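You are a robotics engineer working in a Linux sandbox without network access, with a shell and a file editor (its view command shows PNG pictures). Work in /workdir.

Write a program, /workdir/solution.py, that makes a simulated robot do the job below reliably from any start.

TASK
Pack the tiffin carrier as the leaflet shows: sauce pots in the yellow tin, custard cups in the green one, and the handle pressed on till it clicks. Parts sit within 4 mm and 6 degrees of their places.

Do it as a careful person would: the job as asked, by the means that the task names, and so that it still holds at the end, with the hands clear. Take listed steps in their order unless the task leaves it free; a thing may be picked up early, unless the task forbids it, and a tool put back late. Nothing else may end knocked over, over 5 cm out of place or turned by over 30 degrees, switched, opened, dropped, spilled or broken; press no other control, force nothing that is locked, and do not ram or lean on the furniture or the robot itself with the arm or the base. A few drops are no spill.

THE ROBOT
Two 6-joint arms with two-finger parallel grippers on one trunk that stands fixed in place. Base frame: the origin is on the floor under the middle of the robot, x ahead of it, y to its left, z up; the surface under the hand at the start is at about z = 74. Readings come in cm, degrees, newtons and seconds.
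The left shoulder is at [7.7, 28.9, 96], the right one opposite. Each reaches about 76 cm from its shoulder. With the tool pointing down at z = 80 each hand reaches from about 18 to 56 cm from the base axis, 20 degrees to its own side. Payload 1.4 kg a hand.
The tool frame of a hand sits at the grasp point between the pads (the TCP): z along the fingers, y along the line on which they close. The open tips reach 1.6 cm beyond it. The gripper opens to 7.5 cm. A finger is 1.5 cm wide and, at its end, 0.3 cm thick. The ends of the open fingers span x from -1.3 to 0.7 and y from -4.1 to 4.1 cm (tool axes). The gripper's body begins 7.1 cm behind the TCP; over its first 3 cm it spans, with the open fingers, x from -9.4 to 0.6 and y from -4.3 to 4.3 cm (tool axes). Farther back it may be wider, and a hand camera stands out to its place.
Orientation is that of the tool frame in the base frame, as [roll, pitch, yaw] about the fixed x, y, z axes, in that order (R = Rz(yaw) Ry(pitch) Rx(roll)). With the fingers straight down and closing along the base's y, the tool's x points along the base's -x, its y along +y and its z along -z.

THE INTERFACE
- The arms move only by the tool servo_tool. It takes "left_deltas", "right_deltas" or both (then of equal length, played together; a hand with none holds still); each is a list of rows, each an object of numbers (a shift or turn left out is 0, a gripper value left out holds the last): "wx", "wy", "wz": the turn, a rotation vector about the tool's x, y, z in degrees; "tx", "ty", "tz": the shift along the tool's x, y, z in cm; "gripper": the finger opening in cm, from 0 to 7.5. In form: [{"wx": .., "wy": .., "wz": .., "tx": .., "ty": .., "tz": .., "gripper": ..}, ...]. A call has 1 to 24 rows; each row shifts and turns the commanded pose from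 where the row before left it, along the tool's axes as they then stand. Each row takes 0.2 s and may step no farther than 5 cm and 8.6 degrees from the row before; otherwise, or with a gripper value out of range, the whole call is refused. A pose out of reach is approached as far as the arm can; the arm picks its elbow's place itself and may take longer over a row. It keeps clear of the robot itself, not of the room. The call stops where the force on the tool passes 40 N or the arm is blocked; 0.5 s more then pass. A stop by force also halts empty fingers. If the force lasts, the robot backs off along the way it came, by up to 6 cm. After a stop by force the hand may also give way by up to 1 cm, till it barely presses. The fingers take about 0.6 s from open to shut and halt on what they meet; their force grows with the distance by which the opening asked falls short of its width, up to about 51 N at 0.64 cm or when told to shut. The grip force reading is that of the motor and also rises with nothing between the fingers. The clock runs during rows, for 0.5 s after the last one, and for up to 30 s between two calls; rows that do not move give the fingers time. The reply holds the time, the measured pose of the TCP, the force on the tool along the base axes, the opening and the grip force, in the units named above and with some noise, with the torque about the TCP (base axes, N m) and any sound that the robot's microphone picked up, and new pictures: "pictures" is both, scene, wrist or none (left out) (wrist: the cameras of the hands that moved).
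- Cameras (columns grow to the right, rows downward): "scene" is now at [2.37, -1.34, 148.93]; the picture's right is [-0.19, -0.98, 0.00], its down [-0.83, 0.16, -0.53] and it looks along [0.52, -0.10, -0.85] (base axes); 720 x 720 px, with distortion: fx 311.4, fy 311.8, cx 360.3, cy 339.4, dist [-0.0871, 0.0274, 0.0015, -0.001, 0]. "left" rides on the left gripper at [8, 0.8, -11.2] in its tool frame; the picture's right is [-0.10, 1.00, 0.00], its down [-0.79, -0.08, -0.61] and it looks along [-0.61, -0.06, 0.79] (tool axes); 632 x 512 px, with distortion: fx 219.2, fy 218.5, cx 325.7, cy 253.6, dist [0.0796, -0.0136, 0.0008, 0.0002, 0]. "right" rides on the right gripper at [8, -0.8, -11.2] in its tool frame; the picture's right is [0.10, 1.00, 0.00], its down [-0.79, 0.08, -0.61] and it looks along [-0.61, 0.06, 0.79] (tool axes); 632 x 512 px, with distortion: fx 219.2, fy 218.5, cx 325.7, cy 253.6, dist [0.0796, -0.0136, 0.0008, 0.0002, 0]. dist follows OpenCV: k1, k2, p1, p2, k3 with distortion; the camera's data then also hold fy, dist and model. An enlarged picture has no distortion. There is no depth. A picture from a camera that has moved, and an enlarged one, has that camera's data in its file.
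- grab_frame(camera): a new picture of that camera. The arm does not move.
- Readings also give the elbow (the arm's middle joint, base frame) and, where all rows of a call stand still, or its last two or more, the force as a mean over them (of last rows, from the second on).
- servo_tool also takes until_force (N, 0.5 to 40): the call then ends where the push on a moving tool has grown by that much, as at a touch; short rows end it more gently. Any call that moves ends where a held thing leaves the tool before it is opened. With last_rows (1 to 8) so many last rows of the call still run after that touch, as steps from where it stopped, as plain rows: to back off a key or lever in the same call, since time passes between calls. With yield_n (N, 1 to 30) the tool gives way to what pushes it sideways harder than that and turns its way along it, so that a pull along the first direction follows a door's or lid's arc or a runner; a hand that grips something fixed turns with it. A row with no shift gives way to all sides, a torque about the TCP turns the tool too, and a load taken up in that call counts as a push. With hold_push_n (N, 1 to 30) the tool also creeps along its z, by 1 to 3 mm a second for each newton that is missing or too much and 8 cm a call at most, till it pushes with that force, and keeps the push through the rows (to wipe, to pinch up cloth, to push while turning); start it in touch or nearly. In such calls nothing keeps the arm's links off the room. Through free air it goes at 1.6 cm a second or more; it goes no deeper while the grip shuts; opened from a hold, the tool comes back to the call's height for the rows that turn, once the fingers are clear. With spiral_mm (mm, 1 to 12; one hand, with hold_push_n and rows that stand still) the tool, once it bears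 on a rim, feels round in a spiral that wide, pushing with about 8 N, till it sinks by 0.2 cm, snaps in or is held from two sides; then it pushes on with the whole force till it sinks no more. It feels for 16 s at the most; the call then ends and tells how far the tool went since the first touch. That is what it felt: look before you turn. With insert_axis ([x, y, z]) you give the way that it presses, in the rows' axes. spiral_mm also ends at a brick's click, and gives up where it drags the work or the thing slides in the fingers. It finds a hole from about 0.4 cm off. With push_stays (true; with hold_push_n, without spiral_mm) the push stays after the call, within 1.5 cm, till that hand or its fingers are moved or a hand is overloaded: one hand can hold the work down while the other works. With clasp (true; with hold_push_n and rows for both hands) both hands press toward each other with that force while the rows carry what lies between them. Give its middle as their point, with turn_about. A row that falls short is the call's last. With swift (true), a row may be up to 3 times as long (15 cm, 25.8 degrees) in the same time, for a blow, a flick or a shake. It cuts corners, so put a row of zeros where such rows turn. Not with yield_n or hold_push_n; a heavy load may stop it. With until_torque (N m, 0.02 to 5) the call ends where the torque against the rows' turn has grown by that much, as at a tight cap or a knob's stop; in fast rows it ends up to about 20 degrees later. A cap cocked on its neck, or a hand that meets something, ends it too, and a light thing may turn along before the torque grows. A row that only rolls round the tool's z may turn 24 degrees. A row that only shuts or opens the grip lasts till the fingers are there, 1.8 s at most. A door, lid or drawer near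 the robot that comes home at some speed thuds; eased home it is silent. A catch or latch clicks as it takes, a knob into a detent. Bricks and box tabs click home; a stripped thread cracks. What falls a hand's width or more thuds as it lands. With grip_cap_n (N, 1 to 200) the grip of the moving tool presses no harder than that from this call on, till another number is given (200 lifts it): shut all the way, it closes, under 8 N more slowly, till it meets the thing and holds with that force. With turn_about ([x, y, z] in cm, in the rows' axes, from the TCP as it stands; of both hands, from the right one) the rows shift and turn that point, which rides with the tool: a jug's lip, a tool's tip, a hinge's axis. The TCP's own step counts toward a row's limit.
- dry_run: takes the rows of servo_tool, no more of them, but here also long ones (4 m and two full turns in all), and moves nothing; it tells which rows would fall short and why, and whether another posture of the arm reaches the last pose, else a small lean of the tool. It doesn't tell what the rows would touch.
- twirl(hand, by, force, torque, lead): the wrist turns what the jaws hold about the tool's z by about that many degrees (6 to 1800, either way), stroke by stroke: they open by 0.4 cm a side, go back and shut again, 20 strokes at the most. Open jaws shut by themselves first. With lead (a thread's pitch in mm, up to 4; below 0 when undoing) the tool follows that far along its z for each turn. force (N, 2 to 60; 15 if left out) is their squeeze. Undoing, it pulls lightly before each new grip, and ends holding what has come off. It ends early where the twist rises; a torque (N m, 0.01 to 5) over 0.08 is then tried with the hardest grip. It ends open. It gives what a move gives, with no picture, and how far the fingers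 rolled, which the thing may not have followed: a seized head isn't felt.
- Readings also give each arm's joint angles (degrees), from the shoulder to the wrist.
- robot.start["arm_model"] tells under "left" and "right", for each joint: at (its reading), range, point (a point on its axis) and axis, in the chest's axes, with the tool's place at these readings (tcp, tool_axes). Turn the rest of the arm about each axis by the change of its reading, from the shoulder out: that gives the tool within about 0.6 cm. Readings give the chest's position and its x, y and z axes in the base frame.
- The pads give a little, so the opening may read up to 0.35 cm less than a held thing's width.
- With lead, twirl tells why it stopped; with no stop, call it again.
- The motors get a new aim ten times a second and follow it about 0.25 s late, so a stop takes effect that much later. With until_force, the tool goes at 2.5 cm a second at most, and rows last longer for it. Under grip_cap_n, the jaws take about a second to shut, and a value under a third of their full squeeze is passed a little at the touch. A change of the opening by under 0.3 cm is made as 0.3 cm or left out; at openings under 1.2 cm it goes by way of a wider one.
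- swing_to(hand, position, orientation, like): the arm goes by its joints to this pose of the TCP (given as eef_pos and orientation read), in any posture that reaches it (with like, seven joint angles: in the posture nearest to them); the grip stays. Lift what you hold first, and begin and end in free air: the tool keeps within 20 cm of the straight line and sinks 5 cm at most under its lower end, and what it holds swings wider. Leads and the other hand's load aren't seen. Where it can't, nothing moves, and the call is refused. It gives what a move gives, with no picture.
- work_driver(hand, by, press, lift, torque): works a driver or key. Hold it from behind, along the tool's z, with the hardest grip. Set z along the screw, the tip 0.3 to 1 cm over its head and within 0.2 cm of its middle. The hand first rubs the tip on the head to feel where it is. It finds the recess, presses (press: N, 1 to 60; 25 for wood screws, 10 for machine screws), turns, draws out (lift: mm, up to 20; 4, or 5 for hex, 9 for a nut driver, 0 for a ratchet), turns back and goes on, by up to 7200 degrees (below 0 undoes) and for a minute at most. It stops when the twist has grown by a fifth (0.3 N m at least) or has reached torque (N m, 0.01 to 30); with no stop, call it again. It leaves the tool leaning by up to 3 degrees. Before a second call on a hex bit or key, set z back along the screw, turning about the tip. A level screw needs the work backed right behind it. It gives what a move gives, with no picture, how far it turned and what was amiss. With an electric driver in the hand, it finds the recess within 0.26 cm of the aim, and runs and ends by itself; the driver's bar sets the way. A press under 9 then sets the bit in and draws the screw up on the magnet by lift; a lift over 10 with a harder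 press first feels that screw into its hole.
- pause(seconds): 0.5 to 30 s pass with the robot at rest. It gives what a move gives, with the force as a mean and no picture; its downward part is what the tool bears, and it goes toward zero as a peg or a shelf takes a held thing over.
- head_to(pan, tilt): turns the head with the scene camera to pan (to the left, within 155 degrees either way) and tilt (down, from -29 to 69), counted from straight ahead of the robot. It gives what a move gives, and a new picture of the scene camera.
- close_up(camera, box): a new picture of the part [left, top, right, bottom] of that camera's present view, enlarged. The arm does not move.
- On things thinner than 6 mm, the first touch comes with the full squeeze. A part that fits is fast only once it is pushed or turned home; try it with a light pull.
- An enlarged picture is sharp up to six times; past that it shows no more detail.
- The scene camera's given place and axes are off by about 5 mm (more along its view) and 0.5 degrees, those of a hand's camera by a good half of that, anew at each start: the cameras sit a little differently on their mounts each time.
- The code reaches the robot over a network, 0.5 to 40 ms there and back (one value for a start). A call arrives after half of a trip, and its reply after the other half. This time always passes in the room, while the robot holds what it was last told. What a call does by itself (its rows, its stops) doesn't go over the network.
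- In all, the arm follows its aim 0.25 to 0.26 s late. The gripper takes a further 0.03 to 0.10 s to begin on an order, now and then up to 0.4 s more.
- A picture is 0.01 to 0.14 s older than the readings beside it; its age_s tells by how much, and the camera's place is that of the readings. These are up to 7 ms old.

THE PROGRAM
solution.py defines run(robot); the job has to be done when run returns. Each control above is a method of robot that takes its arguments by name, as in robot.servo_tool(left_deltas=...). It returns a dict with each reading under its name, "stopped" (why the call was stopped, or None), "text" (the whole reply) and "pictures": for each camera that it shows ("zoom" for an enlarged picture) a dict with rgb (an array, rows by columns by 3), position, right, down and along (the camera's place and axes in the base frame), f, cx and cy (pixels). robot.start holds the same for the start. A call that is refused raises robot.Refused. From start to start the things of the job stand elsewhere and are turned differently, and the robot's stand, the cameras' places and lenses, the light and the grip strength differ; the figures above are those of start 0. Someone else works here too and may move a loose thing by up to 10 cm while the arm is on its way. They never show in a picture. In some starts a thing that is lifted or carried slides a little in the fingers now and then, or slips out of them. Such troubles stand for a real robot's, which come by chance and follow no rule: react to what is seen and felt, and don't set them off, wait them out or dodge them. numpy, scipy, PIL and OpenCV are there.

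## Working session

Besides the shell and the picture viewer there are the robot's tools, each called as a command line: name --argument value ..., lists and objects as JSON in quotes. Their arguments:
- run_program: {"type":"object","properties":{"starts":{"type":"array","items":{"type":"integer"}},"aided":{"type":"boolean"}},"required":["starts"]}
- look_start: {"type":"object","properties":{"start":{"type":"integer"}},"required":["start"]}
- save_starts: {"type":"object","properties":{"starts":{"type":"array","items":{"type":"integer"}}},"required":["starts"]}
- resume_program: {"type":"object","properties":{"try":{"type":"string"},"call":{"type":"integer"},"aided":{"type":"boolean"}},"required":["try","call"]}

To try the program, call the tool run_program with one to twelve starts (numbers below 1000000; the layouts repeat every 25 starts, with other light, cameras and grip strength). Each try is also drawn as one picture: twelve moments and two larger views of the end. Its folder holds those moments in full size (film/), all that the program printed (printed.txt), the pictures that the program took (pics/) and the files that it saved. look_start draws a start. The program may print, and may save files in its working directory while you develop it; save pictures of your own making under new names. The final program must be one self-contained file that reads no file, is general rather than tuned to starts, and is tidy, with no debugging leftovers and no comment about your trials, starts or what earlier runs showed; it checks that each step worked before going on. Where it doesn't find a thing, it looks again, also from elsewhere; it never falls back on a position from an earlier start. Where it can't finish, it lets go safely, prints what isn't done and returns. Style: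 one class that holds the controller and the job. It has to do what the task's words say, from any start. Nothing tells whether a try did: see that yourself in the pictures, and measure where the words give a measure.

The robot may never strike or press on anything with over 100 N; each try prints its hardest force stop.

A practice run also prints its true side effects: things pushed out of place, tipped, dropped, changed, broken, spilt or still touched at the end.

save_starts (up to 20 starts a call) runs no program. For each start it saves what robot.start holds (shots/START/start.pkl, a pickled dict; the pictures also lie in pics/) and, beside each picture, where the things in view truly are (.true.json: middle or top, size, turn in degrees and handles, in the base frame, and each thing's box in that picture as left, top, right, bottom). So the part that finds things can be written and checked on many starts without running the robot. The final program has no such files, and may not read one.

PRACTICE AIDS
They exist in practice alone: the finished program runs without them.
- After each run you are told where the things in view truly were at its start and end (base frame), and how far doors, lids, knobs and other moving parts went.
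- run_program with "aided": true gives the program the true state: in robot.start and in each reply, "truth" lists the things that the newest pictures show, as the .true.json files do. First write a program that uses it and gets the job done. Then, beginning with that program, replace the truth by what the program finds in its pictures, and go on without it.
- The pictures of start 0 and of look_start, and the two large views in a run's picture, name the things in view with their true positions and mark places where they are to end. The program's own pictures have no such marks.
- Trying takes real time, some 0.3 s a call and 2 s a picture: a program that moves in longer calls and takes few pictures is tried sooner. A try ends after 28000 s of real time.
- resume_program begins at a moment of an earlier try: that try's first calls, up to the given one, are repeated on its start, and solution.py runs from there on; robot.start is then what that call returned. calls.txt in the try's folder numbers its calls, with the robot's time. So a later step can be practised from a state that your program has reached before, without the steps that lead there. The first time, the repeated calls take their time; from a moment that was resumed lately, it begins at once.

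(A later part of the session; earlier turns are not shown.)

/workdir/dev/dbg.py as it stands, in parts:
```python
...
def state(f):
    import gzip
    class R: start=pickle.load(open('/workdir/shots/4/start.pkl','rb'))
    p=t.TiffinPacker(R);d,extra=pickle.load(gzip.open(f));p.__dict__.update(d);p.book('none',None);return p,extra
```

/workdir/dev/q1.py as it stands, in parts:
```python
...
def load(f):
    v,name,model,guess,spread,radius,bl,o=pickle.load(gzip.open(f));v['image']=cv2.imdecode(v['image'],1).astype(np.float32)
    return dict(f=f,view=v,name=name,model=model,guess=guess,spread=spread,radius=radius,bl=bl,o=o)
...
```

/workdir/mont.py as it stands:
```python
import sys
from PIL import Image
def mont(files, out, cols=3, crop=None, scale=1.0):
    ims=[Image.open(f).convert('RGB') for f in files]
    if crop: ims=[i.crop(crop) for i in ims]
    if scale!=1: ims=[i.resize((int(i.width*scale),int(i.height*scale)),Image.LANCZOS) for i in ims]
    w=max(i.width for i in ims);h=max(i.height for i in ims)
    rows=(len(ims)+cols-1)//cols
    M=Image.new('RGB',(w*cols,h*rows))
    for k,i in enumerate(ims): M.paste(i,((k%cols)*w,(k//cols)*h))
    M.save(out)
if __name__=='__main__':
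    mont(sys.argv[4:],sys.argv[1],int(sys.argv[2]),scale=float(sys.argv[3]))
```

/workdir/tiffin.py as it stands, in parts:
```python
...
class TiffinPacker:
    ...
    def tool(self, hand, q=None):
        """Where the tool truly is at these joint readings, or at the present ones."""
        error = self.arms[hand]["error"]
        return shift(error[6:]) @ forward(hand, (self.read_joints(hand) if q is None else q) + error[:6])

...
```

View /tmp/m.png

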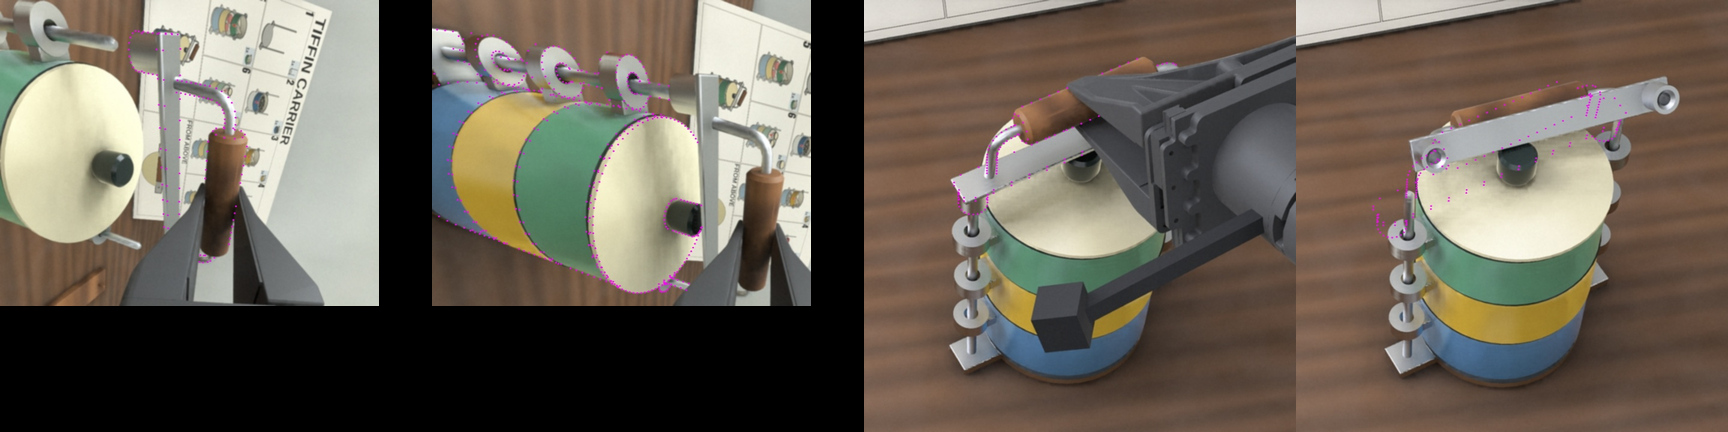

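```bash
cd /workdir; python3 - <<'EOF'
import sys; sys.path.insert(0,'/workdir/dev')
from dbg import *
p,_=state('runs/029_start56/s571_trouble.pkz')
for m in pickle.load(open('runs/029_start56/moves.pkl','rb')):
    if 560<m[0]<568: print(m[0],m[2],p.tool('right',m[4][2])[:3,3].round(1),p.tool('right',m[5][-1])[:3,3].round(1),'tool z',p.tool('right',m[4][2])[:3,2].round(2))
EOF
./ctx 029_start29 500 603 | grep -v "fit#" | cut -c1-125 | tail -42
```

```text
561 handle [ 45.9 -17.9  95.6] [ 45.9 -17.9  95.3] tool z [ 0.92  0.24 -0.31]
566 None [ 46.1 -17.9  95.5] [ 46.1 -17.9  98.2] tool z [ 0.93  0.24 -0.29]
518 595s straight rest [-0.35 0.07 -0.37 0.22 0.69 0.1 ] open 3.16 grip 0.1
519 600s travel right [20. -44.5 107.9] rest [0.2 -0.2 -0.1 0.3 0.1 -0.4] q [-45. -15. 94. 82. 90. -0.]
521 600s SURVEY missing [] table 74.56 frame [-0.7 0. 0.6] -0; handle [-0.8 0.1 0.7] -0
522 600s PACKED lid [-0.09 -0.08 14.12] lean 0.1 true [([0.0, 0.0, 15.7], 0)]
522 600s TROUBLE no grasp brings the handle to its place
524 600s SURVEY missing [] table 74.56 frame [-0.7 0. 0.6] -0; handle [-0.8 0.1 0.7] -0
525 600s PACKED lid [-0.09 -0.08 14.12] lean 0.1 true [([0.0, 0.0, 15.7], 0)]
525 600s PLAN handle right grasp [-0.2 1. 5.1] lean 17 direct [45.7 -11. 91. ] yaw -64 cost 2.3 0.2s
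526 608s travel right [40.1 -33.4 80.8] rest [-0.2 0.2 0.1 0.1 0.3 0.4] q [-18. 30. 113. 27. 73. 30.]
528 610s settle 1 from [-0.71 0.35 -1.97 0.44 1.06 0.62] to [0.18 -0.02 0.1 -0.15 -0.1 -0.18]
530 611s straight rest [-0.08 0.01 -0.05 -0.02 0.15 -0.09] open 3.16 grip 0.0
532 613s settle 1 from [-0.04 0.05 -0.41 0.03 0.07 -0.07] to [0.08 -0.13 -0.11 -0.17 -0.26 0.34]
534 616s straight rest [-0.04 -0.05 -0.26 0.07 0.22 0. ] open 1.87 grip 52.7
538 628s travel right [44.9 -11.8 98.6] rest [-0. -0.2 0.4 1.3 -1.4 0.1] q [33. -1. 144. -34. 95. -87.]
541 628s MISS [-0.02 -0.62 0.39] [0.47 -0.37 0.31] z 18.9
543 632s settle 2 from [0.24 -0.4 0.37 -0.72 0.54 -2.44] to [0.01 0.15 -0.06 -1.59 1.49 -0.12]
546 632s MISS [-0.16 0.05 0.11] [-0.12 0.06 -0.05] z 18.9
549 632s MISS [-0.17 0.05 -0.68] [-0.13 0.07 -0.84] z 18.1
553 639s settle 4 from [-0.06 0.17 -0.72 -1.29 1. -0.17] to [-0.04 0.02 0.08 -0.49 0.27 -0.39]
556 639s MISS [-0.1 0.01 0.11] [-0.04 0.04 0.04] z 18.1
557 642s straight rest [-0.35 -0.11 -1.22 -1.44 1.86 0.32] open 1.87 grip 52.9
558 643s straight rest [-0.17 -0.12 -0.44 -0.7 0.78 0.13] open 1.87 grip 53.5
561 643s MISS [-0.74 -0.36 -0.44] [-0.84 -0.41 -0.6 ] z 16.5
562 646s straight rest [0.4 0.12 1.04 0.64 -1.36 -0.43] open 1.9 grip 53.3
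565 646s MISS [-0.27 -0.37 0.27] [-0.08 -0.27 0.12] z 18.1
571 653s settle 6 from [-0.07 -0.19 0.23 -1.34 1.32 -0.95] to [0.17 -0.09 0.11 -0.9 0.64 -0.86]
574 653s MISS [0.03 -0.19 0.11] [0.2 -0.11 -0. ] z 18.1
579 660s settle 5 from [0.17 -0.06 0.08 -0.91 0.74 -0.81] to [0. 0.04 0.04 -0.31 0.9 -0.43]
582 660s MISS [-0.08 -0.1 0.03] [0.02 -0.05 0.04] z 18.1
583 663s straight rest [-0.34 -0.12 -1.22 -1.2 1.75 0.3 ] open 1.9 grip 53.1
584 664s straight rest [-0.1 -0.12 -0.19 -0.39 0.37 0.01] open 1.9 grip 53.3
587 664s MISS [-0.43 -0.19 -0.34] [-0.78 -0.36 -0.42] z 16.5
588 668s straight rest [0.42 0.26 0.95 0.71 -1.32 -0.13] open 1.9 grip 53.1
591 668s MISS [-0.26 -0.19 0.28] [-0.01 -0.07 0.2 ] z 18.1
593 671s settle 2 from [-0.07 -0.04 0.26 -0.8 0.88 -1.17] to [0.03 0.03 -0.02 -0.32 0.89 0.21]
596 671s MISS [-0.12 -0.04 -0.03] [-0.07 -0.02 -0.07] z 18.1
597 674s straight rest [-0.35 -0.09 -1.08 -1.14 1.86 0.14] open 1.9 grip 53.0
598 676s straight rest [-0.21 -0.04 -1.16 -1.25 1.97 0.45] open 1.9 grip 52.8
601 676s MISS [-0.66 -0.22 -1.23] [-0.76 -0.27 -1.34] z 16.5
602 678s straight rest [0.44 0.12 1.28 1.42 -2.12 -0.05] open 1.9 grip 53.0
602 678s TROUBLE the handle does not go onto the rods
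603 680s straight rest [0.04 0.01 0.83 0.81 -1.18 -0.12] open 1.9 grip 53.2
```

```bash
cd /workdir; python3 - <<'EOF'
import sys; sys.path.insert(0,'/workdir/dev')
from dbg import *
np.set_printoptions(precision=1,suppress=True,linewidth=200,formatter={'float':lambda x:'%4.1f'%x})
for m in pickle.load(open('runs/029_start29/moves.pkl','rb')):
    if 538<m[0]<604:
        n,h,held,k,b,path,a=m
        print(n,'want',path[-1]-b[2],'got',a[2]-b[2],'lead',a[0]-a[2],''.join('+' if w>0 else '-' for w in a[1]))
EOF
grep "settle" runs/029_start29/log.txt | awk '$1>530 && $1<600' | sed 's/.* fr/fr/' | uniq
```

```text
542 want [ 0.0 -0.0  0.0 -0.8  1.8  0.8] got [-0.1 -0.0  0.0 -1.3  1.2  0.9] lead [-0.2  0.5  1.1 -2.6  0.6  0.2] +++-++
543 want [ 0.0  0.2  0.0  0.0  0.5  0.3] got [ 0.1 -0.0  0.0  0.1  0.9  0.1] lead [-0.3  0.7  1.0 -2.7  0.2  0.4] +++-++
550 want [ 0.2  1.0  0.0  0.0  0.0  0.1] got [-0.0  1.2  0.1 -0.4  0.0  0.1] lead [-0.1  0.5  1.0 -2.3  0.2  0.4] +++-++
551 want [ 0.2  0.0  0.0  0.0  0.0  0.0] got [ 0.1 -0.0 -0.0  0.2  0.0  0.1] lead [ 0.0  0.5  1.0 -2.5  0.2  0.3] +++-++
552 want [ 0.1  0.0  0.0  0.0  0.0 -0.3] got [ 0.1  0.0  0.0 -0.0  0.1 -0.6] lead [ 0.1  0.5  1.0 -2.4  0.1 -0.7] +++-+-
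553 want [ 0.1  0.0  0.0  0.0  0.0  0.2] got [ 0.1  0.0  0.1 -0.1 -0.0  0.1] lead [ 0.1  0.5  0.9 -2.3  0.2  0.5] +++-++
557 want [ 0.4  3.0  1.3 -3.8  0.8  0.0] got [ 0.3  2.4  0.8 -5.0  0.9  0.2] lead [ 0.2  1.1  1.4 -1.1 -0.0  0.3] +++-++
558 want [ 0.0  2.7  1.2 -4.0  0.0  0.0] got [ 0.0  2.8  1.0 -4.7  0.1  0.2] lead [ 0.2  1.1  1.7 -0.4 -0.1  0.1] +++-++
562 want [ 0.0 -4.3 -2.1  6.4  0.0  0.0] got [-0.0 -4.0 -1.0  6.5 -0.5  0.1] lead [ 0.2 -1.6 -0.9  0.8  0.4  0.1] +--+++
566 want [ 0.0 -0.9  0.0  1.1  0.5  0.1] got [ 0.1 -0.8 -0.1  1.7  0.2 -0.0] lead [ 0.1 -1.6 -0.7  0.2  0.7  0.2] +--+++
567 want [ 0.0 -0.3  0.0  0.0  0.4 -0.2] got [-0.0 -0.4 -0.0  0.3  0.3 -0.3] lead [ 0.2 -1.5 -0.7 -0.1  0.9 -0.8] +--++-
568 want [ 0.0  0.0  0.0  0.0  0.0 -0.1] got [-0.0 -0.0  0.0 -0.0 -0.0 -0.0] lead [ 0.2 -1.5 -0.7 -0.1  0.9 -0.9] +--++-
569 want [ 0.0  0.0 -0.1  0.0  0.0  0.6] got [ 0.1  0.0 -0.1  0.1  0.6  0.3] lead [ 0.1 -1.5 -0.8 -0.2  0.3  0.4] +--+++
570 want [ 0.0  0.0  0.0  0.0 -0.5 -0.3] got [ 0.0 -0.0  0.1 -0.0 -0.3 -0.1] lead [ 0.1 -1.5 -0.9 -0.1 -1.0 -1.0] +--+--
571 want [ 0.0  0.0 -0.1  0.0  0.0  0.4] got [ 0.0  0.1 -0.0  0.1 -0.5  0.3] lead [ 0.0 -1.5 -1.0 -0.2 -0.6  0.4] +--+-+
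575 want [ 0.0 -0.0 -0.1  0.0  0.5  0.0] got [ 0.0 -0.0 -0.1  0.0  0.5  0.1] lead [ 0.0 -1.5 -1.0 -0.2  0.7  0.4] +--+++
576 want [ 0.0  0.0  0.0  0.0  0.0 -0.2] got [-0.0 -0.1 -0.1  0.2  0.4 -0.1] lead [ 0.0 -1.4 -0.9 -0.4  0.3 -1.1] +--++-
577 want [ 0.0  0.0  0.0  0.0 -0.5  0.0] got [-0.0  0.0  0.0 -0.2 -0.6 -0.2] lead [ 0.0 -1.5 -1.0 -0.2 -0.9 -0.9] +--+--
578 want [ 0.0  0.2  0.0  0.0  0.0  0.0] got [ 0.1  0.5 -0.1  0.2  0.1  0.0] lead [-0.1  0.4 -0.9 -0.4 -1.0 -1.0] ++-+--
579 want [ 0.0 -0.3  0.0  0.0  0.2 -0.1] got [-0.1 -0.2 -0.1  0.1  0.1 -0.2] lead [ 0.1 -1.8 -0.7 -0.4  0.4 -0.9] +--++-
583 want [ 0.1  2.8  0.7 -2.5  0.5  0.4] got [ 0.1  2.1  0.1 -3.3  0.8  0.5] lead [ 0.1  1.0  1.4 -1.0  0.1  0.5] +++-++
584 want [ 0.0  2.7  1.2 -3.9  0.0  0.0] got [ 0.1  2.8  1.0 -4.4  0.0  0.1] lead [ 0.0  0.9  1.6 -0.5  0.1  0.4] +++-++
588 want [ 0.0 -4.4 -2.2  6.6  0.0  0.0] got [-0.0 -4.4 -1.1  7.0 -0.2  0.1] lead [ 0.1 -1.3 -1.0  0.4  0.3  0.3] +--+++
592 want [ 0.7 -0.2  0.0  0.0  1.8  0.2] got [ 0.7 -0.1 -0.1  0.8  1.6  0.3] lead [ 0.1 -1.4 -0.9 -0.5  0.6  0.1] +--+++
593 want [ 0.0 -0.3 -0.2  0.0  0.3  0.0] got [ 0.1 -0.3 -0.5  0.5  0.6  0.1] lead [-0.0 -1.3 -0.6 -1.0  0.2  0.1] +--+++
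597 want [ 0.2  2.8  0.6 -1.9  0.4  0.2] got [ 0.0  2.3  0.2 -3.3  0.4  0.1] lead [ 0.1  1.2  1.3 -0.9  0.2  0.2] +++-++
598 want [ 0.0  2.4  1.1 -3.5  0.0  0.0] got [ 0.1  1.7  1.0 -5.0  0.5  0.0] lead [ 0.0  1.9  1.4  0.6 -0.4  0.2] +++-++
602 want [ 0.0 -2.6 -1.3  3.9  0.0  0.0] got [ 0.3 -2.2 -0.7  5.5  0.2  0.2] lead [-0.2 -0.7 -0.6  0.3 -0.6  0.0] +--+++
603 want [-0.0 -2.9 -1.7  4.6 -0.0  0.0] got [-0.0 -2.0 -1.7  5.1 -0.2 -0.0] lead [-0.2 -1.6 -0.7 -0.2 -0.4  0.1] +--+++
fr [1.  1.4 0.8 1.  1.  1.3]
fr [1.  1.4 0.8 1.  1.  1.1]
fr [1.  1.4 0.8 1.  1.1 1.4]
fr [1.  1.3 0.8 1.  1.1 1.5]
```

```bash
cd /workdir; ./ctx 029_start29 553 562 | grep "fit#" | cut -c1-110;  ./ctx 029_start29 580 588 | grep "fit#" | cut -c1-110
```

```text
554 639s fit#256 scene frame q0.73 d [0. 0. 0. -0.01 -0.01 0.04] [-0.7 0. 0.6] 0
555 639s fit#257 hand handle q0.71 d [0.01 0.01 -0. 0.07 0.08 0.14] 
556 639s fit#258 hand frame q0.73 d [-0. 0.07 0. 0.15 -0.23 0.07] 
556 639s fit#259 scene handle q0.77 d [-0.11 0. 0.21 0.84 -0.19 0.66] [-0.9 0.1 0.7] 0
559 643s fit#260 scene frame q0.72 d [-0.01 0. 0. -0. -0.01 0.02] [-0.7 0. 0.6] 0
560 643s fit#261 hand handle q0.74 d [0.02 0.01 -0.01 0.15 -0.06 0.17] 
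561 643s fit#262 hand frame q0.73 d [-0.04 0.01 -0.03 0.13 -0.03 0.09] 
561 643s fit#263 scene handle q0.76 d [-0.04 -0.02 0.09 0.72 -0.19 0.5 ] [-0.8 0. 0.6] 0
580 660s fit#272 scene frame q0.66 d [0. -0. 0. -0.01 0.02 -0.01] [-0.7 0.1 0.6] 0
581 660s fit#273 hand handle q0.75 d [0.04 0.04 -0.02 0.21 -0.18 0.3 ] 
582 660s fit#274 hand frame q0.63 d [0.08 -0.07 0. -0.16 0.39 0.02] 
582 660s fit#275 scene handle q0.72 d [-0.02 0.05 0.11 1.1 -0.15 0.5 ] [-0.9 0. 0.7] 0
585 664s fit#276 scene frame q0.60 d [0.22 0.1 0. 0. 0. 1.86] [-0.5 0.1 0.6] 2
586 664s fit#277 hand handle q0.73 d [0.05 0.04 -0.03 0.3 -0.24 0.36] 
587 664s fit#278 hand frame q0.62 d [-0.32 -0.04 -0.07 -0.05 0.72 -1.91] 
587 664s fit#279 scene handle q0.75 d [-0. -0.05 -0.11 0.81 0.2 -0.08] [-0.8 0. 0.6] 0
```

```bash
cd /workdir; python3 mont.py /tmp/m.png 3 0.85 runs/029_start29/f{258,262,263,274,278,276}.jpg
```

```text
(no output)
```

View /tmp/m.png

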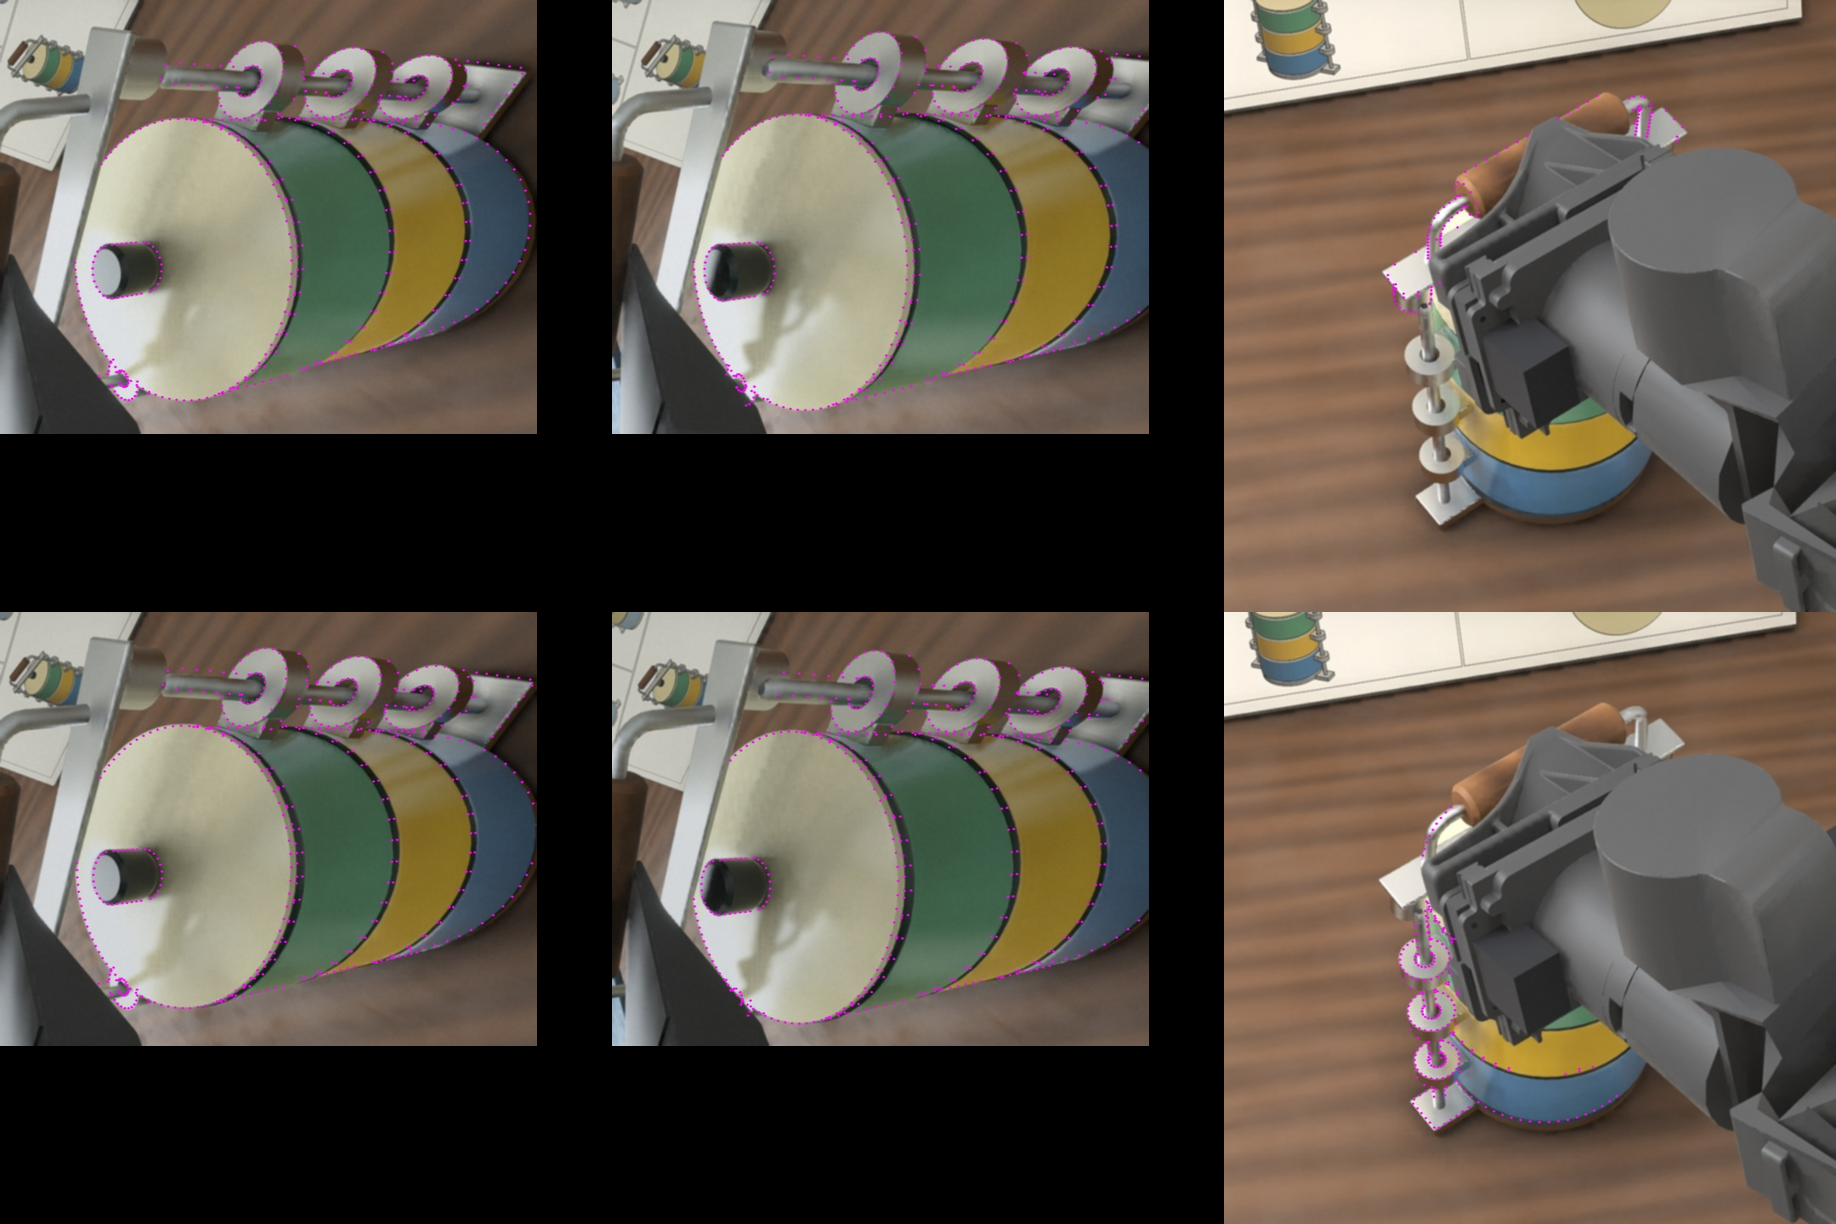

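```bash
cd /workdir; ./ctx 029_start29 480 512 | grep -v "fit#" | cut -c1-140 | tail -12; ./ctx 029_start29 1143 1212 | grep -v "fit#\|settle\|PACKED\|SURVEY" | cut -c1-200 | tail -32; grep "forearm" runs/029_start29/log.txt | head -1
```

```text
492 559s straight rest [0.11 -0.1 0.01 -0.16 -0.15 -0.37] open 2.11 grip 36.5
494 562s straight rest [0.01 -0.01 -0.22 -0.08 0.33 0.02] open 4.11 grip 0.0
496 569s travel right [20.6 -45. 107.8] rest [0.1 -0.3 -0.4 0.4 0.7 0.2] q [-45. -15. 94. 82. 90. 0.]
498 569s SURVEY missing [] table 74.56 handle [-1.2 0.3 1.1] 0; frame [-0.7 0. 0.6] 0
499 569s PACKED lid [-0.09 -0.08 14.12] lean 0.1 true [([0.0, 0.0, 15.7], 0)]
499 569s PLAN handle right grasp [-0.4 1.1 5.1] lean 21 direct [45.7 -11. 91. ] yaw -64 cost 3.7 0.2s
502 577s travel right [58.3 -38.3 82.4] rest [0.2 0.6 0.2 -0.1 -0. -0. ] q [-12. 55. 62. 42. 91. 34.]
504 578s settle 1 from [0.51 0.61 -2.13 0.18 -0.6 0.52] to [0.11 0.03 -0.03 -0.07 -0.32 -0. ]
506 580s straight rest [-0.19 0.02 -0.3 0.24 0.47 0.26] open 3.2 grip 0.0
508 581s settle 1 from [-0.17 0.02 -0.77 0.5 0.16 0.22] to [0.06 -0.12 0.01 0.18 -0.39 0.09]
510 584s straight rest [0.46 -0.11 0.61 -0.19 -0.82 0.06] open 1.87 grip 52.9
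511 584s TROUBLE the handle lies too askew in the fingers to be put in its place
1143 1197s straight rest [0.15 0.09 0.37 0.22 -0.78 -0. ] open 1.87 grip 53.2
1146 1206s travel right [38.5 -24.3 79.8] rest [-0.7 -0.2 -0.1 -0.4 2. -0.2] q [9. 40. 94. 54. 100. 54.]
1150 1210s straight rest [-0.09 0.08 -0.19 -0.31 0.21 0.14] open 1.87 grip 52.7
1152 1213s straight rest [0.48 0.02 0.23 0.14 -0.99 0.02] open 3.16 grip 0.0
1153 1218s travel right [20.9 -45.4 107.8] rest [0. -0.1 -0.6 1. 0.7 -0.6] q [-45. -15. 93. 82. 90. -0.]
1156 1218s PLAN handle right grasp [-0.2 -1. 5.1] lean 16 direct [46.2 -11. 91. ] yaw -66 cost 1.8 0.5s
1157 1225s travel right [38.8 -24.3 80.9] rest [0.1 0.2 -0.1 -0.2 0.3 0.6] q [8. 39. 93. 58. 100. 55.]
1158 1225s TROUBLE the handle is not where it was
1159 1230s travel right [20.9 -45.4 107.8] rest [-0.2 -0.2 -0.3 0.6 0.1 -0.5] q [-44. -14. 93. 82. 90. 0.]
1162 1230s PLAN handle right grasp [-0.2 1. 5.1] lean 15 direct [46.2 -11. 91. ] yaw -66 cost 4.6 3.2s
1164 1244s travel right [36. -19.7 80.9] rest [-0. 0.2 -0.1 -0.4 -0.1 0.4] q [28. 30. 109. 54. 95. -108.]
1168 1247s straight rest [-0.65 -0.34 -1.1 -0.87 1.56 -0.08] open 3.16 grip 0.1
1175 1254s TROUBLE the fingers do not come to rest around the handle
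1177 1264s travel right [20.6 -45.3 108.1] rest [1.1 -0.4 3.7 -9.1 -9.5 0.9] q [-46. -7. 97. 85. 90. -0.]
1180 1264s PLAN handle right grasp [-0.2 -1. 5.1] lean 15 direct [46.2 -10.8 91. ] yaw -68 cost 5.2 2.6s
1182 1274s travel right [35.8 -19.5 80.9] rest [-0.1 -0. -0.2 -0.3 0.6 0.1] q [16. 37. 98. 57. 97. 60.]
1191 1283s TROUBLE the right arm was stopped: stopped in row 6 (right hand): the arm was blocked (forearm on something outside); the command
1193 1290s travel right [20.5 -45.5 108.5] rest [-0.1 -0.3 -1.2 1.7 -1.8 0.6] q [-42. -13. 90. 85. 93. 2.]
1196 1290s PLAN handle right grasp [-0.2 1. 5.1] lean 15 direct [46.2 -11. 91. ] yaw -65 cost 4.4 2.9s
1198 1303s travel right [36. -19.7 80.9] rest [1. 1.6 0.3 -1.8 -2. 1.6] q [26. 31. 111. 54. 92. -109.]
1206 1310s straight rest [-0.31 -0.2 -1.57 -0.68 1.04 -0.26] open 3.16 grip 0.1
1210 1314s TROUBLE the right arm was stopped: stopped in row 3 (right hand): the arm was blocked (forearm on something outside); the command
1191  1283s TROUBLE the right arm was stopped: stopped in row 6 (right hand): the arm was blocked (forearm on something outside); the commanded pose is now the measured one
```

```bash
cd /workdir; ls; wc -l src/*.py; cat build.sh; cat dev/ed.py; cat sm ctx
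```

```text
__pycache__
build.sh
ctx
dev
lg
mont.py
pics
runs
shots
sm
solution.py
src
src_bak025
src_bak026
start0
tiffin.py
  142 src/1_geometry.py
  223 src/2_shapes.py
  212 src/3_matching.py
  288 src/4_motion.py
  322 src/5_seeing.py
  185 src/6_planning.py
  370 src/7_job.py
 1742 total
#!/bin/sh
cd /workdir; cat src/[0-9]*.py > tiffin.py
def sub(f,a,b):
    f='/workdir/'+f;s=open(f).read();assert s.count(a)==1,(f,s.count(a),a);open(f,'w').write(s.replace(a,b))
def between(f,a,b,new):
    f='/workdir/'+f;s=open(f).read();i=s.index(a);j=s.index(b,i) if b else len(s);open(f,'w').write(s[:i]+new+s[j:])
G,S,MA,M,V,P,J=['src/%s.py'%n for n in('1_geometry','2_shapes','3_matching','4_motion','5_seeing','6_planning','7_job')]
#!/bin/sh
# sm RUNNUMBER : summary of troubles
for d in runs/$1_start*; do echo "== $d $(grep -c ' PLAN' $d/log.txt) plans $(tail -1 $d/log.txt | cut -c1-11) $(tail -2 $d/printed.txt | head -1)"; grep "NOT PACKED\|TROUBLE\|heard\|SEARCH\|Trace\|Error" $d/log.txt | cut -c1-150 | head -${2:-14}; done
#!/bin/sh
# ctx RUNDIR FROM TO : log lines between two call numbers
awk -v a=$2 -v b=$3 '($1+0>=a && $1+0<=b) || (/TEXT/ && p) {print; p=1; next} {p=0}' runs/$1/log.txt | grep -v "err [rl]" | sed 's/  */ /g; s/\[ /[/g; s/ fr \[.*//' | cut -c1-140
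```

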